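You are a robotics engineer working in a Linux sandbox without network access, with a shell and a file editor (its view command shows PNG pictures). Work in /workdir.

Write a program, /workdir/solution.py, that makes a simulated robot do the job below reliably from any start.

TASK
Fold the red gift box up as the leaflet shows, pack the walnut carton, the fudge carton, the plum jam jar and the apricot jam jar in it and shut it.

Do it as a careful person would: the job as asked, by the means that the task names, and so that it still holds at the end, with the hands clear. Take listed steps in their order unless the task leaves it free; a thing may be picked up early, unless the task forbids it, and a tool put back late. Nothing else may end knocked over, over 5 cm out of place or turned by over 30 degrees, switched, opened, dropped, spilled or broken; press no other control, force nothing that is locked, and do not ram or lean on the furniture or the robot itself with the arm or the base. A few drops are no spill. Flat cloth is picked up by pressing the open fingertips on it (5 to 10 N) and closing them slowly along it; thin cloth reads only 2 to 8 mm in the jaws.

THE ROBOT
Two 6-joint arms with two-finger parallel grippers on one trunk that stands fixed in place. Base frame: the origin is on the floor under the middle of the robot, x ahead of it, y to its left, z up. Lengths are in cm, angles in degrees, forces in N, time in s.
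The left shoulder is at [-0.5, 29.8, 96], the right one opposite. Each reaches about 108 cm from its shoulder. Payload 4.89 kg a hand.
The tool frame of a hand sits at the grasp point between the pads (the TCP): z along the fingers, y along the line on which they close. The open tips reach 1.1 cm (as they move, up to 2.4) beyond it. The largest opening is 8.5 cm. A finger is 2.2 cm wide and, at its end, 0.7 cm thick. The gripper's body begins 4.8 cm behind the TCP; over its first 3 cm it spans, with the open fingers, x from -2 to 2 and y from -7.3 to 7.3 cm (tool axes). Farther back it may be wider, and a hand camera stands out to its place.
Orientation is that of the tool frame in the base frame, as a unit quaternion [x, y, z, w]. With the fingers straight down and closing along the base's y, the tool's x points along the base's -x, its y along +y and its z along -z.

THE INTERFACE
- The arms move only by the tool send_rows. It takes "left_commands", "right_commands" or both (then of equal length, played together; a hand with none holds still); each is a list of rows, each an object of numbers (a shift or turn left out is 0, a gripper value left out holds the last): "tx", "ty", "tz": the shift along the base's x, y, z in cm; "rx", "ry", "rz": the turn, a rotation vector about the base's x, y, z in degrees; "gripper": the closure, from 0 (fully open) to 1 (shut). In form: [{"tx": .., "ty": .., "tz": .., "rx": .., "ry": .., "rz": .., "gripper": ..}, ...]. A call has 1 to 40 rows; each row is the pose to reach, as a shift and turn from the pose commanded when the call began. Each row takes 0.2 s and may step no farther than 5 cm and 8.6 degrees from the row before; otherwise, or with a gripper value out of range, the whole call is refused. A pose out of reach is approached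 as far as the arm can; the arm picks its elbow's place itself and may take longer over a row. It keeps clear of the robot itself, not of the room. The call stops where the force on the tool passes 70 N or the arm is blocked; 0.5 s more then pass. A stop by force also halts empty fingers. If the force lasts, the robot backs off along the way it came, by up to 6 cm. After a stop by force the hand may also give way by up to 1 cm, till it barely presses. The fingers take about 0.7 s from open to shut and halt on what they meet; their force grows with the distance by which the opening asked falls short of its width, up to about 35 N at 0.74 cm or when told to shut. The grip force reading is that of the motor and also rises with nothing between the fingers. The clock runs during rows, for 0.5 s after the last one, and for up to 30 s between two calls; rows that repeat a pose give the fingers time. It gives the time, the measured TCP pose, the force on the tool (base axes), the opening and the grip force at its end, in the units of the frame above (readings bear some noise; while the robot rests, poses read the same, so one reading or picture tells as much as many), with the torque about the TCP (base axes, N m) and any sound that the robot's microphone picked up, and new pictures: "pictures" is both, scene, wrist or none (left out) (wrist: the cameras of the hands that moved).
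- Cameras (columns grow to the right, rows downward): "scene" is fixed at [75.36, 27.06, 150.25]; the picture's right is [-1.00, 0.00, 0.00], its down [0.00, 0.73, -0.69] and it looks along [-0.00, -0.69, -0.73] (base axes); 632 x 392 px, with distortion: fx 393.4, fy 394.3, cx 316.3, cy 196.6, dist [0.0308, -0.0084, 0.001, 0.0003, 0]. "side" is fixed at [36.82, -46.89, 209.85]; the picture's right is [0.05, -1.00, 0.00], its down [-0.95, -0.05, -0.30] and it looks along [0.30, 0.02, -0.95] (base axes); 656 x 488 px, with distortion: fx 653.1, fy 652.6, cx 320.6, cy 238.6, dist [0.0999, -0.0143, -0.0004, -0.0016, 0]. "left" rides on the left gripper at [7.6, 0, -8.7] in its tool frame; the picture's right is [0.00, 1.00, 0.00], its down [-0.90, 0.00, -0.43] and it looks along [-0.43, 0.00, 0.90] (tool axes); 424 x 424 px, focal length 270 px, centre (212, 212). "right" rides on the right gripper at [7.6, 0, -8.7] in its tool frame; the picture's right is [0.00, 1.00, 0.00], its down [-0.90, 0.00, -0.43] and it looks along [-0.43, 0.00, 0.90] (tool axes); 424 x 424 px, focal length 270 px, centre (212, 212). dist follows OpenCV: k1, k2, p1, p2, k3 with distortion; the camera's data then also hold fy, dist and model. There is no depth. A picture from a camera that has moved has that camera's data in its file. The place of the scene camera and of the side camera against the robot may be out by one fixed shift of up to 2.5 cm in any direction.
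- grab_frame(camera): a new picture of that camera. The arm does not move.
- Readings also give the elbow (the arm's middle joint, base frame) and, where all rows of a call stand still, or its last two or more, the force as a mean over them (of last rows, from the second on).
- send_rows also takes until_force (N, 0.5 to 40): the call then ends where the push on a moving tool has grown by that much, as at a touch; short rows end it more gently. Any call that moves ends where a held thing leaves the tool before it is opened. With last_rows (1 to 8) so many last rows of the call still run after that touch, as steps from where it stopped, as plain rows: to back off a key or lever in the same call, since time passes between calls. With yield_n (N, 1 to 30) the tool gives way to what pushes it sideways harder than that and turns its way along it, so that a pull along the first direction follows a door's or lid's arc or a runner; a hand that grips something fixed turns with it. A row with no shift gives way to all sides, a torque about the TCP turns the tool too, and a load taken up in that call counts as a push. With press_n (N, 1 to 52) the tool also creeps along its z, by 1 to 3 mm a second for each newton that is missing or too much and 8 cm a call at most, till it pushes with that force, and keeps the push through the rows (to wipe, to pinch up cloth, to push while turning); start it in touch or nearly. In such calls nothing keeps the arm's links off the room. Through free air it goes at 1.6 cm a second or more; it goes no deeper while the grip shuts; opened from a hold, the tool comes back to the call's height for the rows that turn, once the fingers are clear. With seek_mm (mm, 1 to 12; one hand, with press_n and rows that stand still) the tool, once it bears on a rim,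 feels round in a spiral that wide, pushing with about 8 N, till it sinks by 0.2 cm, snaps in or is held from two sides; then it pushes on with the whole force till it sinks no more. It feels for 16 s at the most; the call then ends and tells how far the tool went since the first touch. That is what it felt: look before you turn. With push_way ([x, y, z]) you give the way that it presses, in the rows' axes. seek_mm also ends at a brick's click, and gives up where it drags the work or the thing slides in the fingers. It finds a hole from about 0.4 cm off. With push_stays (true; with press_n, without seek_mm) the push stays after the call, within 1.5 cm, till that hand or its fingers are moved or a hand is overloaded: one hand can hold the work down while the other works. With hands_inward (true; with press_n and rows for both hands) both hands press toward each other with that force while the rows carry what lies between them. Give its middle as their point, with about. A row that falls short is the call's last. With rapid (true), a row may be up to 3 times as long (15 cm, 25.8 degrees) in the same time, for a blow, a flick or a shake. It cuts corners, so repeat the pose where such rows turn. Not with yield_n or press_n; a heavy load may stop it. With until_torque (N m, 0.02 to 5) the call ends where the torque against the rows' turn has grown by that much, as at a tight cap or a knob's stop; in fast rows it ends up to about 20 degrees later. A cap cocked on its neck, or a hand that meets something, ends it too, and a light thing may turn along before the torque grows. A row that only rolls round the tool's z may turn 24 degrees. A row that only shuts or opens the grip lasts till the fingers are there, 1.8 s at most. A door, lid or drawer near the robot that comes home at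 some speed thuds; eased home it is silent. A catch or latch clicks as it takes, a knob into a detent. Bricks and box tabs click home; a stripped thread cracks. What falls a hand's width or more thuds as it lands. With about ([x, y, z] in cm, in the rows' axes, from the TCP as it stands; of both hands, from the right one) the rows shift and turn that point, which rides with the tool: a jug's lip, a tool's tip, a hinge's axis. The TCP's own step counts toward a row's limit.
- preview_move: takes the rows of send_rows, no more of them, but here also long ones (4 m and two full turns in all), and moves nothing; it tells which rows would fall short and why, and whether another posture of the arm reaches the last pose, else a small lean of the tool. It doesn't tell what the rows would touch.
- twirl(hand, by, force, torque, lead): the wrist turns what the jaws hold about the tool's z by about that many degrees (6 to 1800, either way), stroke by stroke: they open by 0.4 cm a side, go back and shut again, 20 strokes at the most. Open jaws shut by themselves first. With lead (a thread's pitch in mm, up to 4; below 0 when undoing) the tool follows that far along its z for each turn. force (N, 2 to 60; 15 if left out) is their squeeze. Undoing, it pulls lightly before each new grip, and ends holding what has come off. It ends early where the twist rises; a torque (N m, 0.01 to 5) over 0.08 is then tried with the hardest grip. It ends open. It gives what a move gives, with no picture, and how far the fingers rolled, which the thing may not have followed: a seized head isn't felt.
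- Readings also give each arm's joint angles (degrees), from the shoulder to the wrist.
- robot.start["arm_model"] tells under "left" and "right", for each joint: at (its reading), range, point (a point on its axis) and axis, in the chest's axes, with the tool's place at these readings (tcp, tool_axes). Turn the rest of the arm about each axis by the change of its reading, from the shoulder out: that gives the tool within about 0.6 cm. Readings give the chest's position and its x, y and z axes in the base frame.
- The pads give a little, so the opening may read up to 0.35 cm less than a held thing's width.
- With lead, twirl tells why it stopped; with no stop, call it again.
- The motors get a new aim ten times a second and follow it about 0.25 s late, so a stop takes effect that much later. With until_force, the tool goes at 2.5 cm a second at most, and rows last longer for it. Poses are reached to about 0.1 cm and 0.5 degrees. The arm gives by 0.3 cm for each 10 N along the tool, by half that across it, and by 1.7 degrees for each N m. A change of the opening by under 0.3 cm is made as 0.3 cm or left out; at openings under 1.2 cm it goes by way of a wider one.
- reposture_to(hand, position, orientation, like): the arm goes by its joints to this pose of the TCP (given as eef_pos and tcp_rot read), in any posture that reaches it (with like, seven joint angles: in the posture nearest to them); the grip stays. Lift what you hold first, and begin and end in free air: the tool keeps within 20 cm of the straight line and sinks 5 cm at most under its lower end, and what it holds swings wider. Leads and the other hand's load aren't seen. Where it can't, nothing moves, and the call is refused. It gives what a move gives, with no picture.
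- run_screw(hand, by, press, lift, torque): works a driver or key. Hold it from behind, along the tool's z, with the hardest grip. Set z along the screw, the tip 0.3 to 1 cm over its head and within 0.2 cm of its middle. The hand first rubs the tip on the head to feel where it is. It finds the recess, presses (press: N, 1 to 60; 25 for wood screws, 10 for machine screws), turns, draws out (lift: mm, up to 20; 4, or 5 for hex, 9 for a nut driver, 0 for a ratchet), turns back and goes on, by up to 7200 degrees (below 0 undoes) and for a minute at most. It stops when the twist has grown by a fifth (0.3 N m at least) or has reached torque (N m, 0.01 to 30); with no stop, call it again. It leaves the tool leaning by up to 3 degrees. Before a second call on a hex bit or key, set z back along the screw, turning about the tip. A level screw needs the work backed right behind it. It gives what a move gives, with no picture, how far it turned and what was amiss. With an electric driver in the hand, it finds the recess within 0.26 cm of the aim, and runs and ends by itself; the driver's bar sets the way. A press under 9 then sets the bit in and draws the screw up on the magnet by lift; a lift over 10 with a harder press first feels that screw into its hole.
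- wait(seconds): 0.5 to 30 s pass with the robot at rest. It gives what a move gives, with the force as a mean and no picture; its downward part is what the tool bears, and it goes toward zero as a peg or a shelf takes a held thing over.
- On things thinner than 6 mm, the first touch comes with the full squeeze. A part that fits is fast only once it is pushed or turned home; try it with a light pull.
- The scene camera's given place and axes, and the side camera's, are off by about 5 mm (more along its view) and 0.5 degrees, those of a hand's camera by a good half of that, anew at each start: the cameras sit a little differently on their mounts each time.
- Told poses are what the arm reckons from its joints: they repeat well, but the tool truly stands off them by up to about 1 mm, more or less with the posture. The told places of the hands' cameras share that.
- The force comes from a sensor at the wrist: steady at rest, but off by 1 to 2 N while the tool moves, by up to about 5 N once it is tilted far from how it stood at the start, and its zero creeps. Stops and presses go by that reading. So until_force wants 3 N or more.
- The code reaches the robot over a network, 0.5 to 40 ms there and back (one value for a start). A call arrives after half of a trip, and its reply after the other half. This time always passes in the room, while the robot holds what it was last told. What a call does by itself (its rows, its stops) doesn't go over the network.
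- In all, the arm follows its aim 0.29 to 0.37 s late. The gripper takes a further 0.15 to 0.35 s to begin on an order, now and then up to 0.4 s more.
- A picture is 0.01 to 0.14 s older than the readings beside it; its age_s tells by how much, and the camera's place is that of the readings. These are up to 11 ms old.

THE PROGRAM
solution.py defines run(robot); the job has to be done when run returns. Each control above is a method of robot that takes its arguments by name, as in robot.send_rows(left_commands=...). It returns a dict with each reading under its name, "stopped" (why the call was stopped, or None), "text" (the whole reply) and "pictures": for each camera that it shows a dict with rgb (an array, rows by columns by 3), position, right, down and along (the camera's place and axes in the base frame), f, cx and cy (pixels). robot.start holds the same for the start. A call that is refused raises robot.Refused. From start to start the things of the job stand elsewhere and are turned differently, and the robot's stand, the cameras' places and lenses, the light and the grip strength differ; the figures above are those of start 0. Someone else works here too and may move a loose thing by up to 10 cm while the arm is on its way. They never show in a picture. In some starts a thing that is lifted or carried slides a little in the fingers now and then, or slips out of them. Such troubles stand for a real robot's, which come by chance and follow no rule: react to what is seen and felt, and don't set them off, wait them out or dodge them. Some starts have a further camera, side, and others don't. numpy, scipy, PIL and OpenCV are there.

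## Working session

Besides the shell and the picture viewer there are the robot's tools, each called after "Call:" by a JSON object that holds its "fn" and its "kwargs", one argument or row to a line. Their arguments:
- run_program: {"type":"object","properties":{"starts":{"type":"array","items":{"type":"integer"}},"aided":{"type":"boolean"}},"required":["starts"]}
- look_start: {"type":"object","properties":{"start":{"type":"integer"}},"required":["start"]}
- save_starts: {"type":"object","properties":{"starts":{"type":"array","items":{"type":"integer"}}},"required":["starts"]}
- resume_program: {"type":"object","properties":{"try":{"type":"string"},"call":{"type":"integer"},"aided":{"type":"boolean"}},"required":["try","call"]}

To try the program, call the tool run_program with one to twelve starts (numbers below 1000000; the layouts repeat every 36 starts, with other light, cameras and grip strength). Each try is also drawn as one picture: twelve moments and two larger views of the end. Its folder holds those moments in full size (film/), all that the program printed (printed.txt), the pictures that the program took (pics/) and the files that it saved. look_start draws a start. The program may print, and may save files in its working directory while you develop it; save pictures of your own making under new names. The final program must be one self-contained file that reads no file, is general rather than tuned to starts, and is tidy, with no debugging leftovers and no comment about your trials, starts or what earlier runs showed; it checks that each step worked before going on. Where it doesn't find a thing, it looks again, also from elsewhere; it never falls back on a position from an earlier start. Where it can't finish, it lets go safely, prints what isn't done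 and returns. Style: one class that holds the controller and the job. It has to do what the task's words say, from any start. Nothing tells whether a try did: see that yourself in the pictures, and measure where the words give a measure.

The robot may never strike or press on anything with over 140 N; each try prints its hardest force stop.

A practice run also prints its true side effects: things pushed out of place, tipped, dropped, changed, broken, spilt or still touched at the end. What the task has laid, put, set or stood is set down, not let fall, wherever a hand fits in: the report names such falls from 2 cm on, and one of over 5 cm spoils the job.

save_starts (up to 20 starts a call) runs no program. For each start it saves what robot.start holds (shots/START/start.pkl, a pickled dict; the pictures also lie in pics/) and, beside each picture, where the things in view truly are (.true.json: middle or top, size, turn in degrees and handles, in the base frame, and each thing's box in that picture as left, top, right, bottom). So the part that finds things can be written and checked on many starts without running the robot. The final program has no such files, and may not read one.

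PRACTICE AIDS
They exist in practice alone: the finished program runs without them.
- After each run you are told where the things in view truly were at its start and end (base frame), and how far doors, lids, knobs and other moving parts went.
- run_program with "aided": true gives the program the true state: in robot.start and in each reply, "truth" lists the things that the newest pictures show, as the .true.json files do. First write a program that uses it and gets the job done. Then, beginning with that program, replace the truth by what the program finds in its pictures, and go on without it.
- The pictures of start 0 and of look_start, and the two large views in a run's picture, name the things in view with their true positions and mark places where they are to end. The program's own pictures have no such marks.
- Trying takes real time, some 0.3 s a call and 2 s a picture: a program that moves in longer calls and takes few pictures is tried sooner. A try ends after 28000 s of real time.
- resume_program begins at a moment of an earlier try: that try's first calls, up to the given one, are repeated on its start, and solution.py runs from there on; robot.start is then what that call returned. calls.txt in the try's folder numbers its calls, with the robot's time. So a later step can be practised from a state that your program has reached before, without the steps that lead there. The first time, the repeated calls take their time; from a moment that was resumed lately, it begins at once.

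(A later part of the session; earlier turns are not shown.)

Call:
{"fn": "run_program", "kwargs": {
  "starts": [230,231,232,233,234,235,236,237,238,239,240,241]
}}

```text
start 230: the program ran to its end; ended at 984 s after 529 calls; force stops 0; side effects: none; picture: runs/086_start230/film.png
truly, at the start (base frame, cm): red gift box middle [76.6, -29.0, 74.1], turned -101.0 degrees; walnut carton middle [95.1, -4.8, 75.1], turned -82.0 degrees; red gift box inside top [76.9, -29.0, 74.3], turned -101.0 degrees; fudge carton middle [84.9, -53.3, 75.1], turned -122.0 degrees; plum jam jar middle [67.3, -1.5, 76.0], turned -76.0 degrees; apricot jam jar middle [73.8, -59.2, 76.0], turned -91.0 degrees; red gift box right front ear middle [65.1, -39.2, 74.1], turned to -0.0 degrees (shut 90.0, open 0.0); jar lid middle [72.5, 12.0, 75.3], turned 0.0 degrees; red gift box right inner wall middle [72.7, -49.0, 74.1], turned to 0.0 degrees (shut 90.0, open 0.0); red gift box right wall top middle [73.4, -45.4, 74.1], turned to 0.0 degrees (shut 90.0, open 0.0); red gift box left front ear middle [69.7, -15.2, 74.1], turned to -0.0 degrees (shut 90.0, open 0.0); red gift box right outer wall middle [74.1, -41.9, 74.1], turned to 0.0 degrees (shut 90.0, open 0.0); red gift box front wall middle [67.3, -27.2, 74.1], turned to 0.0 degrees (shut 90.0, open 0.0); red gift box left inner wall middle [80.4, -9.0, 74.1], turned to 0.0 degrees (shut 90.0, open 0.0); red gift box left wall top middle [79.7, -12.5, 74.1], turned to 0.0 degrees (shut 90.0, open 0.0); airlock cap middle [83.5, 8.5, 74.8], turned 0.0 degrees
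truly, at the end (base frame, cm): red gift box middle [73.3, -22.0, 74.1], turned -90.0 degrees; walnut carton middle [73.1, -16.9, 75.4], turned -89.0 degrees; red gift box inside top [73.7, -22.0, 74.3], turned -90.0 degrees; fudge carton middle [73.7, -27.2, 75.4], turned -90.0 degrees; plum jam jar middle [76.4, -22.0, 76.3], turned -107.0 degrees; apricot jam jar middle [70.9, -22.0, 76.3], turned -91.0 degrees; jar lid middle [72.5, 12.0, 75.3], turned 0.0 degrees; red gift box right wall top middle [73.2, -31.5, 80.8], turned to 88.4 degrees (shut 90.0, open 0.0); red gift box right front ear middle [69.8, -31.5, 77.4], turned to 89.5 degrees (shut 90.0, open 0.0); red gift box right outer wall middle [73.2, -31.8, 77.5], turned to 89.6 degrees (shut 90.0, open 0.0); red gift box right lid wing middle [73.3, -30.7, 78.1], turned to 89.1 degrees (shut 90.0, open 0.0); red gift box right inner wall middle [73.2, -31.1, 77.5], turned to 91.0 degrees (shut 90.0, open 0.0); red gift box right back ear middle [76.5, -31.5, 77.3], turned to 89.6 degrees (shut 90.0, open 0.0); airlock float middle [83.5, 15.5, 75.7], turned 0.0 degrees; red gift box lid middle [73.3, -22.0, 80.5], turned to 91.1 degrees (shut 90.0, open 0.0); red gift box front wall middle [67.1, -22.0, 77.4], turned to 89.2 degrees (shut 90.0, open 0.0)
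truly, parts that move: red gift box right front ear turns from 90 (shut) to 0 (open) degrees: -0 at the start, -0 to 108.6 on the way, 89.5 at the end; red gift box right inner wall turns from 90 (shut) to 0 (open) degrees: 0 at the start, 0 to 105.4 on the way, 91 at the end; red gift box right wall top turns from 90 (shut) to 0 (open) degrees: 0 at the start, -0.1 to 99.5 on the way, 88.4 at the end; red gift box left front ear turns from 90 (shut) to 0 (open) degrees: -0 at the start, -0 to 110.5 on the way, 89.5 at the end; red gift box right outer wall turns from 90 (shut) to 0 (open) degrees: 0 at the start, -0.1 to 101.2 on the way, 89.6 at the end; red gift box front wall turns from 90 (shut) to 0 (open) degrees: 0 at the start, 0 to 104.6 on the way, 89.2 at the end; red gift box left inner wall turns from 90 (shut) to 0 (open) degrees: 0 at the start, 0 to 107.9 on the way, 85.5 at the end; red gift box left wall top turns from 90 (shut) to 0 (open) degrees: 0 at the start, -2.3 to 99.6 on the way, 94.8 at the end
The gift box is folded, packed and shut.

start 231: the program ran to its end; ended at 980 s after 553 calls; force stops 0; side effects: none; picture: runs/086_start231/film.png
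truly, at the start (base frame, cm): red gift box middle [73.0, -33.5, 74.1], turned -81.0 degrees; walnut carton middle [94.5, -7.0, 75.1], turned -105.0 degrees; red gift box inside top [73.4, -33.4, 74.3], turned -81.0 degrees; fudge carton middle [85.5, -58.1, 75.1], turned -58.0 degrees; plum jam jar middle [88.9, 0.2, 76.0], turned -91.0 degrees; apricot jam jar middle [65.9, -55.5, 76.0], turned -67.0 degrees; red gift box front wall middle [63.7, -34.9, 74.1], turned to 0.0 degrees (shut 90.0, open 0.0); red gift box right front ear middle [65.6, -47.0, 74.1], turned to -0.0 degrees (shut 90.0, open 0.0); red gift box left inner wall middle [69.9, -13.4, 74.1], turned to 0.0 degrees (shut 90.0, open 0.0); red gift box left front ear middle [61.9, -22.8, 74.1], turned to -0.0 degrees (shut 90.0, open 0.0); red gift box left wall top middle [70.5, -16.9, 74.1], turned to 0.0 degrees (shut 90.0, open 0.0); jar lid middle [72.5, 12.0, 75.3], turned 0.0 degrees; red gift box left outer wall middle [71.0, -20.5, 74.1], turned to 0.0 degrees (shut 90.0, open 0.0); red gift box right outer wall middle [75.0, -46.5, 74.1], turned to 0.0 degrees (shut 90.0, open 0.0); red gift box right wall top middle [75.5, -50.1, 74.1], turned to 0.0 degrees (shut 90.0, open 0.0); airlock cap middle [83.5, 8.5, 74.8], turned 0.0 degrees
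truly, at the end (base frame, cm): red gift box middle [73.3, -22.0, 74.1], turned -91.0 degrees; walnut carton middle [73.4, -16.7, 75.4], turned -89.0 degrees; red gift box inside top [73.7, -22.0, 74.3], turned -91.0 degrees; fudge carton middle [73.7, -27.3, 75.4], turned -91.0 degrees; plum jam jar middle [76.5, -22.1, 76.3], turned -117.0 degrees; apricot jam jar middle [71.1, -21.9, 76.3], turned -68.0 degrees; jar lid middle [72.5, 12.0, 75.3], turned 0.0 degrees; red gift box right wall top middle [73.1, -31.5, 80.7], turned to 91.7 degrees (shut 90.0, open 0.0); red gift box right front ear middle [69.7, -31.5, 77.4], turned to 89.5 degrees (shut 90.0, open 0.0); red gift box right outer wall middle [73.1, -31.8, 77.5], turned to 89.6 degrees (shut 90.0, open 0.0); red gift box right lid wing middle [73.2, -30.7, 78.1], turned to 89.1 degrees (shut 90.0, open 0.0); red gift box right inner wall middle [73.1, -31.1, 77.5], turned to 87.7 degrees (shut 90.0, open 0.0); red gift box right back ear middle [76.5, -31.6, 77.3], turned to 89.6 degrees (shut 90.0, open 0.0); airlock float middle [83.5, 15.5, 75.7], turned 0.0 degrees; red gift box lid middle [73.3, -22.0, 80.5], turned to 91.1 degrees (shut 90.0, open 0.0); red gift box front wall middle [67.1, -21.9, 77.4], turned to 89.2 degrees (shut 90.0, open 0.0)
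truly, parts that move: red gift box front wall turns from 90 (shut) to 0 (open) degrees: 0 at the start, 0 to 106.3 on the way, 89.2 at the end; red gift box right front ear turns from 90 (shut) to 0 (open) degrees: -0 at the start, -0 to 114 on the way, 89.5 at the end; red gift box left inner wall turns from 90 (shut) to 0 (open) degrees: 0 at the start, 0 to 107.6 on the way, 88.1 at the end; red gift box left front ear turns from 90 (shut) to 0 (open) degrees: -0 at the start, -0 to 109.5 on the way, 89.5 at the end; red gift box left wall top turns from 90 (shut) to 0 (open) degrees: 0 at the start, -0.3 to 99.2 on the way, 92.3 at the end; red gift box left outer wall turns from 90 (shut) to 0 (open) degrees: 0 at the start, -0.1 to 102.5 on the way, 89.6 at the end; red gift box right outer wall turns from 90 (shut) to 0 (open) degrees: 0 at the start, -0.1 to 104.9 on the way, 89.6 at the end; red gift box right wall top turns from 90 (shut) to 0 (open) degrees: 0 at the start, 0 to 99.2 on the way, 91.7 at the end
The gift box is folded, packed and shut.

start 232: the program ran to its end; ended at 954 s after 531 calls; force stops 0; side effects: none; picture: runs/086_start232/film.png
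truly, at the start (base frame, cm): red gift box middle [76.3, -33.9, 74.1], turned -88.0 degrees; walnut carton middle [93.4, -8.6, 75.1], turned -94.0 degrees; red gift box inside top [76.7, -33.9, 74.3], turned -88.0 degrees; fudge carton middle [89.9, -54.8, 75.1], turned -100.0 degrees; plum jam jar middle [70.6, -0.3, 76.0], turned -78.0 degrees; apricot jam jar middle [85.2, -61.9, 76.0], turned -90.0 degrees; red gift box right front ear middle [67.4, -46.5, 74.1], turned to -0.0 degrees (shut 90.0, open 0.0); red gift box front wall middle [66.9, -34.2, 74.1], turned to 0.0 degrees (shut 90.0, open 0.0); red gift box right outer wall middle [76.8, -47.0, 74.1], turned to 0.0 degrees (shut 90.0, open 0.0); jar lid middle [72.5, 12.0, 75.3], turned 0.0 degrees; red gift box right wall top middle [76.9, -50.7, 74.1], turned to 0.0 degrees (shut 90.0, open 0.0); red gift box left front ear middle [66.5, -22.0, 74.1], turned to -0.0 degrees (shut 90.0, open 0.0); red gift box right inner wall middle [77.1, -54.2, 74.1], turned to 0.0 degrees (shut 90.0, open 0.0); red gift box left inner wall middle [75.5, -13.5, 74.1], turned to 0.0 degrees (shut 90.0, open 0.0); red gift box left wall top middle [75.7, -17.1, 74.1], turned to 0.0 degrees (shut 90.0, open 0.0); red gift box left outer wall middle [75.8, -20.7, 74.1], turned to 0.0 degrees (shut 90.0, open 0.0)
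truly, at the end (base frame, cm): red gift box middle [73.0, -22.1, 74.1], turned -91.0 degrees; walnut carton middle [72.9, -16.9, 75.4], turned -89.0 degrees; red gift box inside top [73.4, -22.1, 74.3], turned -91.0 degrees; fudge carton middle [73.4, -27.4, 75.4], turned -91.0 degrees; plum jam jar middle [76.3, -22.1, 76.3], turned -109.0 degrees; apricot jam jar middle [70.6, -22.1, 76.3], turned -90.0 degrees; sauerkraut jar middle [77.5, 27.0, 80.2], turned -90.0 degrees; red gift box right wall top middle [72.9, -31.7, 80.7], turned to 91.3 degrees (shut 90.0, open 0.0); jar lid middle [72.5, 12.0, 75.3], turned 0.0 degrees; red gift box right front ear middle [69.5, -31.6, 77.4], turned to 89.5 degrees (shut 90.0, open 0.0); red gift box right outer wall middle [72.9, -32.0, 77.5], turned to 89.6 degrees (shut 90.0, open 0.0); red gift box right lid wing middle [73.0, -30.9, 78.1], turned to 89.1 degrees (shut 90.0, open 0.0); red gift box right inner wall middle [72.9, -31.3, 77.5], turned to 88.0 degrees (shut 90.0, open 0.0); red gift box right back ear middle [76.3, -31.7, 77.3], turned to 89.6 degrees (shut 90.0, open 0.0); airlock float middle [83.5, 15.5, 75.7], turned 0.0 degrees; red gift box lid middle [73.1, -22.1, 80.5], turned to 91.1 degrees (shut 90.0, open 0.0)
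truly, parts that move: red gift box right front ear turns from 90 (shut) to 0 (open) degrees: -0 at the start, -0 to 108 on the way, 89.5 at the end; red gift box front wall turns from 90 (shut) to 0 (open) degrees: 0 at the start, 0 to 104.6 on the way, 89.2 at the end; red gift box right outer wall turns from 90 (shut) to 0 (open) degrees: 0 at the start, -0.1 to 100.8 on the way, 89.6 at the end; red gift box right wall top turns from 90 (shut) to 0 (open) degrees: 0 at the start, 0 to 99.5 on the way, 91.3 at the end; red gift box left front ear turns from 90 (shut) to 0 (open) degrees: -0 at the start, -0 to 109.9 on the way, 89.5 at the end; red gift box right inner wall turns from 90 (shut) to 0 (open) degrees: 0 at the start, 0 to 103.3 on the way, 88 at the end; red gift box left inner wall turns from 90 (shut) to 0 (open) degrees: 0 at the start, 0 to 108.3 on the way, 85.7 at the end; red gift box left wall top turns from 90 (shut) to 0 (open) degrees: 0 at the start, 0 to 99.4 on the way, 94.6 at the end
The gift box is folded, packed and shut.

start 233: the program ran to its end; ended at 1000 s after 538 calls; force stops 0; side effects: none; picture: runs/086_start233/film.png
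truly, at the start (base frame, cm): red gift box middle [74.4, -32.1, 74.1], turned -80.0 degrees; walnut carton middle [97.9, -7.6, 75.1], turned -88.0 degrees; red gift box inside top [74.8, -32.0, 74.3], turned -80.0 degrees; fudge carton middle [89.5, -58.4, 75.1], turned -111.0 degrees; plum jam jar middle [83.5, -1.1, 76.0], turned -73.0 degrees; apricot jam jar middle [64.9, -51.3, 76.0], turned -92.0 degrees; red gift box right front ear middle [67.2, -45.7, 74.1], turned to -0.0 degrees (shut 90.0, open 0.0); jar lid middle [72.5, 12.0, 75.3], turned 0.0 degrees; red gift box left inner wall middle [71.0, -12.0, 74.1], turned to 0.0 degrees (shut 90.0, open 0.0); red gift box right inner wall middle [77.8, -52.2, 74.1], turned to 0.0 degrees (shut 90.0, open 0.0); red gift box right wall top middle [77.2, -48.7, 74.1], turned to 0.0 degrees (shut 90.0, open 0.0); red gift box right outer wall middle [76.6, -45.1, 74.1], turned to 0.0 degrees (shut 90.0, open 0.0); red gift box front wall middle [65.1, -33.7, 74.1], turned to 0.0 degrees (shut 90.0, open 0.0); red gift box left wall top middle [71.6, -15.6, 74.1], turned to 0.0 degrees (shut 90.0, open 0.0); red gift box left front ear middle [63.2, -21.6, 74.1], turned to -0.0 degrees (shut 90.0, open 0.0); airlock cap middle [83.5, 8.5, 74.8], turned 0.0 degrees
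truly, at the end (base frame, cm): red gift box middle [73.2, -21.9, 74.1], turned -90.0 degrees; walnut carton middle [73.2, -16.7, 75.4], turned -90.0 degrees; red gift box inside top [73.6, -21.9, 74.3], turned -90.0 degrees; fudge carton middle [73.5, -27.0, 75.4], turned -91.0 degrees; plum jam jar middle [76.4, -21.8, 76.3], turned -100.0 degrees; apricot jam jar middle [70.7, -21.8, 76.3], turned -92.0 degrees; jar lid middle [72.5, 12.0, 75.3], turned 0.0 degrees; red gift box right wall top middle [73.1, -31.4, 80.8], turned to 89.7 degrees (shut 90.0, open 0.0); red gift box right front ear middle [69.7, -31.4, 77.4], turned to 89.5 degrees (shut 90.0, open 0.0); red gift box right outer wall middle [73.1, -31.7, 77.5], turned to 89.6 degrees (shut 90.0, open 0.0); red gift box right lid wing middle [73.2, -30.6, 78.1], turned to 89.1 degrees (shut 90.0, open 0.0); red gift box right inner wall middle [73.1, -31.0, 77.5], turned to 89.7 degrees (shut 90.0, open 0.0); red gift box right back ear middle [76.5, -31.4, 77.3], turned to 89.6 degrees (shut 90.0, open 0.0); airlock float middle [83.5, 15.5, 75.7], turned 0.0 degrees; red gift box lid middle [73.2, -21.9, 80.5], turned to 91.2 degrees (shut 90.0, open 0.0); red gift box front wall middle [67.0, -21.8, 77.4], turned to 89.3 degrees (shut 90.0, open 0.0)
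truly, parts that move: red gift box right front ear turns from 90 (shut) to 0 (open) degrees: -0 at the start, -0 to 115.1 on the way, 89.5 at the end; red gift box left inner wall turns from 90 (shut) to 0 (open) degrees: 0 at the start, -5.8 to 100.6 on the way, 87.4 at the end; red gift box right inner wall turns from 90 (shut) to 0 (open) degrees: 0 at the start, 0 to 110.8 on the way, 89.7 at the end; red gift box right wall top turns from 90 (shut) to 0 (open) degrees: 0 at the start, -0.2 to 99.2 on the way, 89.7 at the end; red gift box right outer wall turns from 90 (shut) to 0 (open) degrees: 0 at the start, 0 to 105.5 on the way, 89.6 at the end; red gift box front wall turns from 90 (shut) to 0 (open) degrees: 0 at the start, 0 to 105.6 on the way, 89.3 at the end; red gift box left wall top turns from 90 (shut) to 0 (open) degrees: 0 at the start, -1.9 to 99.4 on the way, 92.9 at the end; red gift box left front ear turns from 90 (shut) to 0 (open) degrees: -0 at the start, -0 to 135.8 on the way, 89.5 at the end
The gift box is folded, packed and shut.

start 234: the program ran to its end; ended at 974 s after 525 calls; force stops 0; side effects: none; picture: runs/086_start234/film.png
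truly, at the start (base frame, cm): red gift box middle [72.4, -31.4, 74.1], turned -78.0 degrees; walnut carton middle [85.1, -3.7, 75.1], turned -89.0 degrees; red gift box inside top [72.8, -31.3, 74.3], turned -78.0 degrees; fudge carton middle [89.4, -47.6, 75.1], turned -66.0 degrees; plum jam jar middle [66.3, 0.4, 76.0], turned -71.0 degrees; apricot jam jar middle [81.1, -60.6, 76.0], turned -128.0 degrees; red gift box left inner wall middle [68.2, -11.4, 74.1], turned to 0.0 degrees (shut 90.0, open 0.0); red gift box left wall top middle [68.9, -14.9, 74.1], turned to 0.0 degrees (shut 90.0, open 0.0); jar lid middle [72.5, 12.0, 75.3], turned 0.0 degrees; red gift box left outer wall middle [69.7, -18.5, 74.1], turned to 0.0 degrees (shut 90.0, open 0.0); airlock cap middle [83.5, 8.5, 74.8], turned 0.0 degrees; red gift box left front ear middle [60.7, -21.3, 74.1], turned to -0.0 degrees (shut 90.0, open 0.0); red gift box left back ear middle [79.0, -17.5, 74.1], turned to 0.0 degrees (shut 90.0, open 0.0); red gift box front wall middle [63.2, -33.3, 74.1], turned to 0.0 degrees (shut 90.0, open 0.0); red gift box right front ear middle [65.8, -45.3, 74.1], turned to -0.0 degrees (shut 90.0, open 0.0); red gift box left lid wing middle [88.5, -16.6, 74.1], turned to 0.0 degrees (shut 90.0, open 0.0)
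truly, at the end (base frame, cm): red gift box middle [73.2, -22.0, 74.1], turned -90.0 degrees; walnut carton middle [73.1, -16.9, 75.4], turned -89.0 degrees; red gift box inside top [73.6, -22.0, 74.3], turned -90.0 degrees; fudge carton middle [73.7, -27.2, 75.4], turned -86.0 degrees; plum jam jar middle [76.5, -22.1, 76.3], turned -104.0 degrees; apricot jam jar middle [70.9, -22.0, 76.3], turned -128.0 degrees; sauerkraut jar middle [77.5, 27.0, 80.2], turned -90.0 degrees; jar lid middle [72.5, 12.0, 75.3], turned 0.0 degrees; red gift box right wall top middle [73.2, -31.6, 80.7], turned to 91.6 degrees (shut 90.0, open 0.0); red gift box right outer wall middle [73.2, -31.9, 77.5], turned to 89.6 degrees (shut 90.0, open 0.0); red gift box right lid wing middle [73.2, -30.8, 78.1], turned to 89.1 degrees (shut 90.0, open 0.0); red gift box right inner wall middle [73.2, -31.2, 77.5], turned to 87.8 degrees (shut 90.0, open 0.0); red gift box right back ear middle [76.5, -31.6, 77.3], turned to 89.6 degrees (shut 90.0, open 0.0); red gift box lid middle [73.2, -22.0, 80.5], turned to 91.1 degrees (shut 90.0, open 0.0); red gift box front wall middle [67.0, -22.0, 77.4], turned to 89.2 degrees (shut 90.0, open 0.0); red gift box tuck flap middle [67.3, -22.0, 77.3], turned to 88.5 degrees (shut 90.0, open 0.0)
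truly, parts that move: red gift box left inner wall turns from 90 (shut) to 0 (open) degrees: 0 at the start, 0 to 107.8 on the way, 89.2 at the end; red gift box left wall top turns from 90 (shut) to 0 (open) degrees: 0 at the start, -0.3 to 99.5 on the way, 91.2 at the end; red gift box left outer wall turns from 90 (shut) to 0 (open) degrees: 0 at the start, -0.1 to 104.2 on the way, 89.6 at the end; red gift box left front ear turns from 90 (shut) to 0 (open) degrees: -0 at the start, -0 to 112.7 on the way, 89.5 at the end; red gift box left back ear turns from 90 (shut) to 0 (open) degrees: 0 at the start, 0 to 108.9 on the way, 89.6 at the end; red gift box front wall turns from 90 (shut) to 0 (open) degrees: 0 at the start, 0 to 105.2 on the way, 89.2 at the end; red gift box right front ear turns from 90 (shut) to 0 (open) degrees: -0 at the start, -0 to 110.4 on the way, 89.5 at the end; red gift box left lid wing turns from 90 (shut) to 0 (open) degrees: 0 at the start, -1.5 to 96.3 on the way, 88 at the end
The gift box is folded, packed and shut.

start 235: the program ran to its end; ended at 952 s after 534 calls; force stops 0; side effects: none; picture: runs/086_start235/film.png
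truly, at the start (base frame, cm): red gift box middle [72.6, -30.6, 74.1], turned -108.0 degrees; walnut carton middle [103.0, -18.1, 75.1], turned -109.0 degrees; red gift box inside top [73.0, -30.7, 74.3], turned -108.0 degrees; fudge carton middle [91.6, -55.6, 75.1], turned -88.0 degrees; plum jam jar middle [70.0, 0.6, 76.0], turned -116.0 degrees; apricot jam jar middle [80.8, -60.4, 76.0], turned -129.0 degrees; red gift box right front ear middle [60.0, -39.4, 74.1], turned to -0.0 degrees (shut 90.0, open 0.0); red gift box right inner wall middle [66.3, -50.0, 74.1], turned to 0.0 degrees (shut 90.0, open 0.0); red gift box right wall top middle [67.4, -46.6, 74.1], turned to 0.0 degrees (shut 90.0, open 0.0); red gift box right outer wall middle [68.6, -43.1, 74.1], turned to 0.0 degrees (shut 90.0, open 0.0); jar lid middle [72.5, 12.0, 75.3], turned 0.0 degrees; red gift box front wall middle [63.6, -27.7, 74.1], turned to 0.0 degrees (shut 90.0, open 0.0); red gift box left front ear middle [67.5, -16.1, 74.1], turned to -0.0 degrees (shut 90.0, open 0.0); red gift box left inner wall middle [78.9, -11.2, 74.1], turned to 0.0 degrees (shut 90.0, open 0.0); airlock cap middle [83.5, 8.5, 74.8], turned 0.0 degrees; sauerkraut jar middle [77.5, 27.0, 80.2], turned -90.0 degrees
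truly, at the end (base frame, cm): red gift box middle [73.2, -22.3, 74.1], turned -91.0 degrees; walnut carton middle [73.3, -17.1, 75.4], turned -90.0 degrees; red gift box inside top [73.6, -22.3, 74.3], turned -91.0 degrees; fudge carton middle [73.3, -27.6, 75.4], turned -91.0 degrees; plum jam jar middle [76.7, -22.3, 76.3], turned -148.0 degrees; apricot jam jar middle [70.9, -22.2, 76.3], turned -130.0 degrees; sauerkraut jar middle [77.5, 27.0, 80.2], turned -90.0 degrees; red gift box right wall top middle [73.1, -31.8, 80.7], turned to 91.5 degrees (shut 90.0, open 0.0); jar lid middle [72.5, 12.0, 75.3], turned 0.0 degrees; red gift box right front ear middle [69.6, -31.7, 77.4], turned to 89.5 degrees (shut 90.0, open 0.0); red gift box right outer wall middle [73.1, -32.1, 77.5], turned to 89.6 degrees (shut 90.0, open 0.0); red gift box right lid wing middle [73.1, -31.0, 78.1], turned to 89.1 degrees (shut 90.0, open 0.0); red gift box right inner wall middle [73.1, -31.4, 77.5], turned to 87.9 degrees (shut 90.0, open 0.0); red gift box right back ear middle [76.4, -31.8, 77.3], turned to 89.6 degrees (shut 90.0, open 0.0); airlock float middle [83.5, 15.5, 75.7], turned 0.0 degrees; red gift box lid middle [73.3, -22.3, 80.5], turned to 91.1 degrees (shut 90.0, open 0.0)
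truly, parts that move: red gift box right front ear turns from 90 (shut) to 0 (open) degrees: -0 at the start, -0 to 107.8 on the way, 89.5 at the end; red gift box right inner wall turns from 90 (shut) to 0 (open) degrees: 0 at the start, 0 to 105.5 on the way, 87.9 at the end; red gift box right wall top turns from 90 (shut) to 0 (open) degrees: 0 at the start, -0.1 to 99.2 on the way, 91.5 at the end; red gift box right outer wall turns from 90 (shut) to 0 (open) degrees: 0 at the start, -0.1 to 100.8 on the way, 89.6 at the end; red gift box front wall turns from 90 (shut) to 0 (open) degrees: 0 at the start, 0 to 105.7 on the way, 89.3 at the end; red gift box left front ear turns from 90 (shut) to 0 (open) degrees: -0 at the start, -0 to 107 on the way, 89.5 at the end; red gift box left inner wall turns from 90 (shut) to 0 (open) degrees: 0 at the start, 0 to 106.5 on the way, 86.2 at the end; red gift box right back ear turns from 90 (shut) to 0 (open) degrees: 0 at the start, 0 to 109.9 on the way, 89.6 at the end
The gift box is folded, packed and shut.

start 236: the program ran to its end; ended at 967 s after 548 calls; force stops 0; side effects: none; picture: runs/086_start236/film.png
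truly, at the start (base frame, cm): red gift box middle [78.1, -25.3, 74.1], turned -96.0 degrees; walnut carton middle [97.3, -6.0, 75.1], turned -95.0 degrees; red gift box inside top [78.5, -25.3, 74.3], turned -96.0 degrees; fudge carton middle [86.6, -59.4, 75.1], turned -64.0 degrees; plum jam jar middle [65.4, -9.8, 76.0], turned -66.0 degrees; apricot jam jar middle [66.8, -53.8, 76.0], turned -69.0 degrees; red gift box right front ear middle [67.6, -36.5, 74.1], turned to -0.0 degrees (shut 90.0, open 0.0); red gift box left front ear middle [70.1, -12.1, 74.1], turned to -0.0 degrees (shut 90.0, open 0.0); jar lid middle [72.5, 12.0, 75.3], turned 0.0 degrees; red gift box right inner wall middle [76.1, -45.5, 74.1], turned to 0.0 degrees (shut 90.0, open 0.0); red gift box right wall top middle [76.4, -42.0, 74.1], turned to 0.0 degrees (shut 90.0, open 0.0); red gift box right outer wall middle [76.8, -38.3, 74.1], turned to 0.0 degrees (shut 90.0, open 0.0); red gift box left inner wall middle [80.2, -5.0, 74.1], turned to 0.0 degrees (shut 90.0, open 0.0); red gift box left wall top middle [79.8, -8.5, 74.1], turned to 0.0 degrees (shut 90.0, open 0.0); red gift box left outer wall middle [79.5, -12.2, 74.1], turned to 0.0 degrees (shut 90.0, open 0.0); red gift box front wall middle [68.8, -24.3, 74.1], turned to 0.0 degrees (shut 90.0, open 0.0)
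truly, at the end (base frame, cm): red gift box middle [73.2, -21.9, 74.1], turned -90.0 degrees; walnut carton middle [73.2, -16.6, 75.4], turned -90.0 degrees; red gift box inside top [73.6, -21.9, 74.3], turned -90.0 degrees; fudge carton middle [73.6, -27.2, 75.4], turned -90.0 degrees; plum jam jar middle [76.4, -21.9, 76.3], turned -96.0 degrees; apricot jam jar middle [70.9, -21.9, 76.3], turned -71.0 degrees; sauerkraut jar middle [77.5, 27.0, 80.2], turned -90.0 degrees; jar lid middle [72.5, 12.0, 75.3], turned 0.0 degrees; red gift box right wall top middle [73.1, -31.4, 80.7], turned to 90.8 degrees (shut 90.0, open 0.0); red gift box right front ear middle [69.7, -31.4, 77.4], turned to 89.5 degrees (shut 90.0, open 0.0); red gift box right outer wall middle [73.1, -31.8, 77.5], turned to 89.6 degrees (shut 90.0, open 0.0); red gift box right lid wing middle [73.2, -30.7, 78.1], turned to 89.1 degrees (shut 90.0, open 0.0); red gift box right inner wall middle [73.1, -31.1, 77.5], turned to 88.6 degrees (shut 90.0, open 0.0); red gift box right back ear middle [76.4, -31.5, 77.3], turned to 89.6 degrees (shut 90.0, open 0.0); airlock float middle [83.5, 15.5, 75.7], turned 0.0 degrees; red gift box lid middle [73.2, -21.9, 80.5], turned to 91.1 degrees (shut 90.0, open 0.0)
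truly, parts that move: red gift box right front ear turns from 90 (shut) to 0 (open) degrees: -0 at the start, -0 to 110 on the way, 89.5 at the end; red gift box left front ear turns from 90 (shut) to 0 (open) degrees: -0 at the start, -0 to 108.5 on the way, 89.5 at the end; red gift box right inner wall turns from 90 (shut) to 0 (open) degrees: 0 at the start, 0 to 109.6 on the way, 88.6 at the end; red gift box right wall top turns from 90 (shut) to 0 (open) degrees: 0 at the start, -0.1 to 99.4 on the way, 90.8 at the end; red gift box right outer wall turns from 90 (shut) to 0 (open) degrees: 0 at the start, -0.1 to 102.1 on the way, 89.6 at the end; red gift box left inner wall turns from 90 (shut) to 0 (open) degrees: 0 at the start, 0 to 101.1 on the way, 88.2 at the end; red gift box left wall top turns from 90 (shut) to 0 (open) degrees: 0 at the start, -0.2 to 99.5 on the way, 92.1 at the end; red gift box left outer wall turns from 90 (shut) to 0 (open) degrees: 0 at the start, -0.1 to 101.4 on the way, 89.6 at the end
The gift box is folded, packed and shut.

start 237: the program ran to its end; ended at 966 s after 553 calls; force stops 0; side effects: none; picture: runs/086_start237/film.png
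truly, at the start (base frame, cm): red gift box middle [73.3, -30.6, 74.1], turned -79.0 degrees; walnut carton middle [87.3, -6.7, 75.1], turned -71.0 degrees; red gift box inside top [73.7, -30.6, 74.3], turned -79.0 degrees; fudge carton middle [91.9, -52.4, 75.1], turned -79.0 degrees; plum jam jar middle [82.4, 1.5, 76.0], turned -117.0 degrees; apricot jam jar middle [68.4, -55.9, 76.0], turned -74.0 degrees; red gift box right front ear middle [66.4, -44.4, 74.1], turned to -0.0 degrees (shut 90.0, open 0.0); red gift box left inner wall middle [69.5, -10.6, 74.1], turned to 0.0 degrees (shut 90.0, open 0.0); red gift box left wall top middle [70.2, -14.1, 74.1], turned to 0.0 degrees (shut 90.0, open 0.0); red gift box right wall top middle [76.4, -47.1, 74.1], turned to 0.0 degrees (shut 90.0, open 0.0); red gift box left front ear middle [61.9, -20.3, 74.1], turned to -0.0 degrees (shut 90.0, open 0.0); red gift box right inner wall middle [77.0, -50.7, 74.1], turned to 0.0 degrees (shut 90.0, open 0.0); red gift box right outer wall middle [75.7, -43.6, 74.1], turned to 0.0 degrees (shut 90.0, open 0.0); jar lid middle [72.5, 12.0, 75.3], turned 0.0 degrees; red gift box front wall middle [64.0, -32.4, 74.1], turned to 0.0 degrees (shut 90.0, open 0.0); red gift box left outer wall middle [70.9, -17.7, 74.1], turned to 0.0 degrees (shut 90.0, open 0.0)
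truly, at the end (base frame, cm): red gift box middle [73.7, -22.6, 74.1], turned -90.0 degrees; walnut carton middle [73.6, -17.2, 75.4], turned -90.0 degrees; red gift box inside top [74.1, -22.6, 74.3], turned -90.0 degrees; fudge carton middle [73.9, -28.0, 75.4], turned -91.0 degrees; plum jam jar middle [76.9, -22.7, 76.3], turned -145.0 degrees; apricot jam jar middle [71.3, -22.5, 76.3], turned -74.0 degrees; sauerkraut jar middle [77.5, 27.0, 80.2], turned -90.0 degrees; red gift box right wall top middle [73.6, -32.2, 80.7], turned to 91.2 degrees (shut 90.0, open 0.0); jar lid middle [72.5, 12.0, 75.3], turned 0.0 degrees; stoneware weight middle [70.5, 41.0, 75.4], turned 0.0 degrees; red gift box right front ear middle [70.2, -32.1, 77.4], turned to 89.5 degrees (shut 90.0, open 0.0); red gift box right outer wall middle [73.6, -32.5, 77.5], turned to 89.6 degrees (shut 90.0, open 0.0); red gift box right lid wing middle [73.7, -31.4, 78.1], turned to 89.1 degrees (shut 90.0, open 0.0); red gift box right inner wall middle [73.6, -31.8, 77.5], turned to 88.2 degrees (shut 90.0, open 0.0); red gift box right back ear middle [77.0, -32.2, 77.3], turned to 89.6 degrees (shut 90.0, open 0.0); airlock float middle [83.5, 15.5, 75.7], turned 0.0 degrees
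truly, parts that move: red gift box right front ear turns from 90 (shut) to 0 (open) degrees: -0 at the start, -0 to 111 on the way, 89.5 at the end; red gift box left inner wall turns from 90 (shut) to 0 (open) degrees: 0 at the start, 0 to 108.8 on the way, 92 at the end; red gift box left wall top turns from 90 (shut) to 0 (open) degrees: 0 at the start, -0.2 to 99.6 on the way, 87.4 at the end; red gift box right wall top turns from 90 (shut) to 0 (open) degrees: 0 at the start, -0.1 to 99.5 on the way, 91.2 at the end; red gift box left front ear turns from 90 (shut) to 0 (open) degrees: -0 at the start, -0 to 106.4 on the way, 89.5 at the end; red gift box right inner wall turns from 90 (shut) to 0 (open) degrees: 0 at the start, 0 to 108.1 on the way, 88.2 at the end; red gift box right outer wall turns from 90 (shut) to 0 (open) degrees: 0 at the start, -0.1 to 102.6 on the way, 89.6 at the end; red gift box front wall turns from 90 (shut) to 0 (open) degrees: 0 at the start, 0 to 104.5 on the way, 89.3 at the end
The gift box is folded, packed and shut.

start 238: the program ran to its end; ended at 1018 s after 561 calls; force stops 0; side effects: none; picture: runs/086_start238/film.png
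truly, at the start (base frame, cm): red gift box middle [79.2, -33.7, 74.1], turned -93.0 degrees; walnut carton middle [98.5, -11.5, 75.1], turned -66.0 degrees; red gift box inside top [79.6, -33.7, 74.3], turned -93.0 degrees; fudge carton middle [90.4, -53.7, 75.1], turned -68.0 degrees; plum jam jar middle [70.7, 1.0, 76.0], turned -127.0 degrees; apricot jam jar middle [68.3, -59.4, 76.0], turned -78.0 degrees; red gift box left front ear middle [70.5, -21.0, 74.1], turned to -0.0 degrees (shut 90.0, open 0.0); jar lid middle [72.5, 12.0, 75.3], turned 0.0 degrees; red gift box left inner wall middle [80.2, -13.4, 74.1], turned to 0.0 degrees (shut 90.0, open 0.0); red gift box left wall top middle [80.0, -17.0, 74.1], turned to 0.0 degrees (shut 90.0, open 0.0); red gift box right front ear middle [69.2, -45.5, 74.1], turned to -0.0 degrees (shut 90.0, open 0.0); red gift box left outer wall middle [79.9, -20.6, 74.1], turned to 0.0 degrees (shut 90.0, open 0.0); airlock cap middle [83.5, 8.5, 74.8], turned 0.0 degrees; red gift box front wall middle [69.8, -33.2, 74.1], turned to 0.0 degrees (shut 90.0, open 0.0); airlock float middle [83.5, 15.5, 75.7], turned 0.0 degrees; sauerkraut jar middle [77.5, 27.0, 80.2], turned -90.0 degrees
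truly, at the end (base frame, cm): red gift box middle [73.2, -22.0, 74.1], turned -91.0 degrees; walnut carton middle [73.0, -16.8, 75.4], turned -90.0 degrees; red gift box inside top [73.6, -22.0, 74.3], turned -91.0 degrees; fudge carton middle [73.4, -27.3, 75.4], turned -91.0 degrees; plum jam jar middle [76.4, -22.1, 76.3], turned -158.0 degrees; apricot jam jar middle [70.7, -22.0, 76.3], turned -79.0 degrees; red gift box right wall top middle [73.1, -31.5, 80.8], turned to 89.9 degrees (shut 90.0, open 0.0); jar lid middle [72.5, 12.0, 75.3], turned 0.0 degrees; red gift box right front ear middle [69.7, -31.5, 77.4], turned to 89.5 degrees (shut 90.0, open 0.0); red gift box right outer wall middle [73.1, -31.8, 77.5], turned to 89.6 degrees (shut 90.0, open 0.0); red gift box right lid wing middle [73.2, -30.7, 78.1], turned to 89.1 degrees (shut 90.0, open 0.0); red gift box right inner wall middle [73.1, -31.1, 77.5], turned to 89.4 degrees (shut 90.0, open 0.0); red gift box right back ear middle [76.4, -31.5, 77.3], turned to 89.6 degrees (shut 90.0, open 0.0); airlock float middle [83.5, 15.5, 75.7], turned 0.0 degrees; red gift box lid middle [73.3, -22.0, 80.5], turned to 91.1 degrees (shut 90.0, open 0.0); red gift box front wall middle [67.0, -21.9, 77.4], turned to 89.2 degrees (shut 90.0, open 0.0)
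truly, parts that move: red gift box left front ear turns from 90 (shut) to 0 (open) degrees: -0 at the start, -0 to 108.8 on the way, 89.5 at the end; red gift box left inner wall turns from 90 (shut) to 0 (open) degrees: 0 at the start, 0 to 110.2 on the way, 89 at the end; red gift box left wall top turns from 90 (shut) to 0 (open) degrees: 0 at the start, -0.4 to 99.4 on the way, 91.4 at the end; red gift box right front ear turns from 90 (shut) to 0 (open) degrees: -0 at the start, -0 to 106.6 on the way, 89.5 at the end; red gift box left outer wall turns from 90 (shut) to 0 (open) degrees: 0 at the start, -0.1 to 101.5 on the way, 89.6 at the end; red gift box front wall turns from 90 (shut) to 0 (open) degrees: 0 at the start, 0 to 105.5 on the way, 89.2 at the end; red gift box right inner wall turns from 90 (shut) to 0 (open) degrees: 0 at the start, 0 to 110.9 on the way, 89.4 at the end; red gift box right wall top turns from 90 (shut) to 0 (open) degrees: 0 at the start, 0 to 98.3 on the way, 89.9 at the end
The gift box is folded, packed and shut.

start 239: the program ran to its end; ended at 961 s after 532 calls; force stops 0; side effects: none; picture: runs/086_start239/film.png
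truly, at the start (base frame, cm): red gift box middle [74.9, -33.4, 74.1], turned -89.0 degrees; walnut carton middle [89.9, -7.4, 75.1], turned -56.0 degrees; red gift box inside top [75.3, -33.4, 74.3], turned -89.0 degrees; fudge carton middle [90.1, -54.4, 75.1], turned -121.0 degrees; plum jam jar middle [72.9, -1.8, 76.0], turned -112.0 degrees; apricot jam jar middle [82.6, -64.6, 76.0], turned -104.0 degrees; jar lid middle [72.5, 12.0, 75.3], turned 0.0 degrees; red gift box right front ear middle [65.8, -45.8, 74.1], turned to -0.0 degrees (shut 90.0, open 0.0); sauerkraut jar middle [77.5, 27.0, 80.2], turned -90.0 degrees; red gift box front wall middle [65.5, -33.5, 74.1], turned to 0.0 degrees (shut 90.0, open 0.0); airlock cap middle [83.5, 8.5, 74.8], turned 0.0 degrees; red gift box left inner wall middle [74.5, -13.0, 74.1], turned to 0.0 degrees (shut 90.0, open 0.0); red gift box right wall top middle [75.2, -50.2, 74.1], turned to 0.0 degrees (shut 90.0, open 0.0); red gift box right inner wall middle [75.2, -53.7, 74.1], turned to 0.0 degrees (shut 90.0, open 0.0); airlock float middle [83.5, 15.5, 75.7], turned 0.0 degrees; red gift box right outer wall middle [75.1, -46.5, 74.1], turned to 0.0 degrees (shut 90.0, open 0.0)
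truly, at the end (base frame, cm): red gift box middle [73.3, -22.0, 74.1], turned -90.0 degrees; walnut carton middle [73.1, -16.8, 75.4], turned -89.0 degrees; red gift box inside top [73.7, -22.0, 74.3], turned -90.0 degrees; fudge carton middle [73.6, -27.3, 75.4], turned -90.0 degrees; plum jam jar middle [76.7, -22.1, 76.3], turned -142.0 degrees; apricot jam jar middle [70.8, -22.1, 76.3], turned -103.0 degrees; jar lid middle [72.5, 12.0, 75.3], turned 0.0 degrees; red gift box right wall top middle [73.3, -31.5, 80.7], turned to 90.8 degrees (shut 90.0, open 0.0); red gift box right front ear middle [69.8, -31.5, 77.4], turned to 89.5 degrees (shut 90.0, open 0.0); red gift box right outer wall middle [73.3, -31.8, 77.5], turned to 89.6 degrees (shut 90.0, open 0.0); red gift box right lid wing middle [73.3, -30.7, 78.1], turned to 89.1 degrees (shut 90.0, open 0.0); red gift box right inner wall middle [73.3, -31.1, 77.5], turned to 88.6 degrees (shut 90.0, open 0.0); red gift box right back ear middle [76.6, -31.5, 77.3], turned to 89.6 degrees (shut 90.0, open 0.0); airlock float middle [83.5, 15.5, 75.7], turned 0.0 degrees; red gift box lid middle [73.3, -22.0, 80.5], turned to 91.1 degrees (shut 90.0, open 0.0); red gift box front wall middle [67.1, -22.0, 77.4], turned to 89.2 degrees (shut 90.0, open 0.0)
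truly, parts that move: red gift box right front ear turns from 90 (shut) to 0 (open) degrees: -0 at the start, -0 to 109.5 on the way, 89.5 at the end; red gift box front wall turns from 90 (shut) to 0 (open) degrees: 0 at the start, 0 to 105.2 on the way, 89.2 at the end; red gift box left inner wall turns from 90 (shut) to 0 (open) degrees: 0 at the start, 0 to 109.1 on the way, 85.8 at the end; red gift box right wall top turns from 90 (shut) to 0 (open) degrees: 0 at the start, -0.1 to 99.3 on the way, 90.8 at the end; red gift box right inner wall turns from 90 (shut) to 0 (open) degrees: 0 at the start, 0 to 109.7 on the way, 88.6 at the end; red gift box right outer wall turns from 90 (shut) to 0 (open) degrees: 0 at the start, -0.1 to 101.7 on the way, 89.6 at the end; red gift box left wall top turns from 90 (shut) to 0 (open) degrees: 0 at the start, 0 to 99.4 on the way, 94.6 at the end; red gift box left outer wall turns from 90 (shut) to 0 (open) degrees: 0 at the start, -0.1 to 101.7 on the way, 89.6 at the end
The gift box is folded, packed and shut.

start 240: the program ran to its end; ended at 953 s after 537 calls; force stops 0; side effects: none; picture: runs/086_start240/film.png
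truly, at the start (base frame, cm): red gift box middle [74.3, -27.7, 74.1], turned -82.0 degrees; walnut carton middle [98.3, -7.6, 75.1], turned -103.0 degrees; red gift box inside top [74.7, -27.6, 74.3], turned -82.0 degrees; fudge carton middle [84.5, -58.4, 75.1], turned -69.0 degrees; plum jam jar middle [80.0, 1.0, 76.0], turned -66.0 degrees; apricot jam jar middle [68.1, -57.3, 76.0], turned -72.0 degrees; jar lid middle [72.5, 12.0, 75.3], turned 0.0 degrees; red gift box right front ear middle [66.7, -41.1, 74.1], turned to -0.0 degrees (shut 90.0, open 0.0); red gift box left inner wall middle [71.6, -7.5, 74.1], turned to 0.0 degrees (shut 90.0, open 0.0); red gift box left wall top middle [72.1, -11.0, 74.1], turned to 0.0 degrees (shut 90.0, open 0.0); red gift box left front ear middle [63.4, -16.8, 74.1], turned to -0.0 degrees (shut 90.0, open 0.0); red gift box front wall middle [65.0, -28.9, 74.1], turned to 0.0 degrees (shut 90.0, open 0.0); red gift box right wall top middle [76.5, -44.3, 74.1], turned to 0.0 degrees (shut 90.0, open 0.0); red gift box right inner wall middle [77.0, -47.9, 74.1], turned to 0.0 degrees (shut 90.0, open 0.0); red gift box left outer wall middle [72.6, -14.7, 74.1], turned to 0.0 degrees (shut 90.0, open 0.0); red gift box right outer wall middle [76.1, -40.7, 74.1], turned to 0.0 degrees (shut 90.0, open 0.0)
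truly, at the end (base frame, cm): red gift box middle [73.4, -22.1, 74.1], turned -90.0 degrees; walnut carton middle [73.5, -16.7, 75.4], turned -90.0 degrees; red gift box inside top [73.8, -22.1, 74.3], turned -90.0 degrees; fudge carton middle [73.8, -27.3, 75.4], turned -87.0 degrees; plum jam jar middle [76.7, -22.1, 76.3], turned -95.0 degrees; apricot jam jar middle [71.1, -22.0, 76.3], turned -73.0 degrees; sauerkraut jar middle [77.5, 27.0, 80.2], turned -90.0 degrees; jar lid middle [72.5, 12.0, 75.3], turned 0.0 degrees; red gift box right wall top middle [73.3, -31.6, 80.7], turned to 91.1 degrees (shut 90.0, open 0.0); red gift box right front ear middle [69.9, -31.5, 77.4], turned to 89.5 degrees (shut 90.0, open 0.0); red gift box right outer wall middle [73.3, -31.9, 77.5], turned to 89.6 degrees (shut 90.0, open 0.0); red gift box right lid wing middle [73.4, -30.8, 78.1], turned to 89.1 degrees (shut 90.0, open 0.0); red gift box right inner wall middle [73.3, -31.2, 77.5], turned to 88.3 degrees (shut 90.0, open 0.0); red gift box right back ear middle [76.6, -31.6, 77.3], turned to 89.6 degrees (shut 90.0, open 0.0); airlock float middle [83.5, 15.5, 75.7], turned 0.0 degrees; red gift box lid middle [73.4, -22.1, 80.5], turned to 91.1 degrees (shut 90.0, open 0.0)
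truly, parts that move: red gift box right front ear turns from 90 (shut) to 0 (open) degrees: -0 at the start, -0 to 112 on the way, 89.5 at the end; red gift box left inner wall turns from 90 (shut) to 0 (open) degrees: 0 at the start, 0 to 102 on the way, 86.1 at the end; red gift box left wall top turns from 90 (shut) to 0 (open) degrees: 0 at the start, -0.3 to 99.5 on the way, 94.2 at the end; red gift box left front ear turns from 90 (shut) to 0 (open) degrees: -0 at the start, -0 to 108.7 on the way, 89.5 at the end; red gift box front wall turns from 90 (shut) to 0 (open) degrees: 0 at the start, 0 to 105.2 on the way, 89.2 at the end; red gift box right wall top turns from 90 (shut) to 0 (open) degrees: 0 at the start, 0 to 99.5 on the way, 91.1 at the end; red gift box right inner wall turns from 90 (shut) to 0 (open) degrees: 0 at the start, 0 to 110.7 on the way, 88.3 at the end; red gift box left outer wall turns from 90 (shut) to 0 (open) degrees: 0 at the start, -0.1 to 101.6 on the way, 89.6 at the end
The gift box is folded, packed and shut.

start 241: the program ran to its end; ended at 1004 s after 533 calls; force stops 0; side effects: none; picture: runs/086_start241/film.png
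truly, at the start (base frame, cm): red gift box middle [78.5, -27.5, 74.1], turned -95.0 degrees; walnut carton middle [93.1, -8.4, 75.1], turned -110.0 degrees; red gift box inside top [78.9, -27.6, 74.3], turned -95.0 degrees; fudge carton middle [88.7, -57.1, 75.1], turned -106.0 degrees; plum jam jar middle [90.1, 1.8, 76.0], turned -127.0 degrees; apricot jam jar middle [75.0, -65.3, 76.0], turned -70.0 degrees; jar lid middle [72.5, 12.0, 75.3], turned 0.0 degrees; red gift box right front ear middle [68.2, -38.9, 74.1], turned to -0.0 degrees (shut 90.0, open 0.0); red gift box left front ear middle [70.2, -14.5, 74.1], turned to -0.0 degrees (shut 90.0, open 0.0); red gift box right inner wall middle [76.8, -47.8, 74.1], turned to 0.0 degrees (shut 90.0, open 0.0); red gift box right wall top middle [77.1, -44.2, 74.1], turned to 0.0 degrees (shut 90.0, open 0.0); red gift box left inner wall middle [80.2, -7.2, 74.1], turned to 0.0 degrees (shut 90.0, open 0.0); sauerkraut jar middle [77.5, 27.0, 80.2], turned -90.0 degrees; airlock cap middle [83.5, 8.5, 74.8], turned 0.0 degrees; red gift box left wall top middle [79.9, -10.8, 74.1], turned to 0.0 degrees (shut 90.0, open 0.0); red gift box right outer wall middle [77.4, -40.6, 74.1], turned to 0.0 degrees (shut 90.0, open 0.0)
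truly, at the end (base frame, cm): red gift box middle [73.3, -22.1, 74.1], turned -91.0 degrees; walnut carton middle [73.5, -16.9, 75.4], turned -91.0 degrees; red gift box inside top [73.7, -22.1, 74.3], turned -91.0 degrees; fudge carton middle [73.6, -27.3, 75.4], turned -91.0 degrees; plum jam jar middle [76.6, -22.1, 76.3], turned -154.0 degrees; apricot jam jar middle [71.1, -22.1, 76.3], turned -71.0 degrees; sauerkraut jar middle [77.5, 27.0, 80.2], turned -90.0 degrees; jar lid middle [72.5, 12.0, 75.3], turned 0.0 degrees; red gift box right wall top middle [73.1, -31.6, 80.7], turned to 91.3 degrees (shut 90.0, open 0.0); stoneware weight middle [70.5, 41.0, 75.4], turned 0.0 degrees; red gift box right outer wall middle [73.1, -31.9, 77.5], turned to 89.6 degrees (shut 90.0, open 0.0); red gift box right lid wing middle [73.2, -30.8, 78.1], turned to 89.1 degrees (shut 90.0, open 0.0); red gift box right inner wall middle [73.1, -31.2, 77.5], turned to 88.1 degrees (shut 90.0, open 0.0); airlock body middle [81.5, 41.0, 77.7], turned 0.0 degrees; airlock float middle [83.5, 15.5, 75.7], turned 0.0 degrees; airlock holder middle [81.5, 41.0, 75.0], turned 0.0 degrees
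truly, parts that move: red gift box right front ear turns from 90 (shut) to 0 (open) degrees: -0 at the start, -0 to 111 on the way, 89.5 at the end; red gift box left front ear turns from 90 (shut) to 0 (open) degrees: -0 at the start, -0 to 109.9 on the way, 89.5 at the end; red gift box right inner wall turns from 90 (shut) to 0 (open) degrees: 0 at the start, 0 to 100.9 on the way, 88.1 at the end; red gift box right wall top turns from 90 (shut) to 0 (open) degrees: 0 at the start, 0 to 99.5 on the way, 91.3 at the end; red gift box left inner wall turns from 90 (shut) to 0 (open) degrees: 0 at the start, 0 to 110.4 on the way, 89.3 at the end; red gift box left wall top turns from 90 (shut) to 0 (open) degrees: 0 at the start, -0.2 to 99 on the way, 91.1 at the end; red gift box right outer wall turns from 90 (shut) to 0 (open) degrees: 0 at the start, -0.1 to 102.7 on the way, 89.6 at the end; red gift box front wall turns from 90 (shut) to 0 (open) degrees: 0 at the start, 0 to 105 on the way, 89.2 at the end
The gift box is folded, packed and shut.
```

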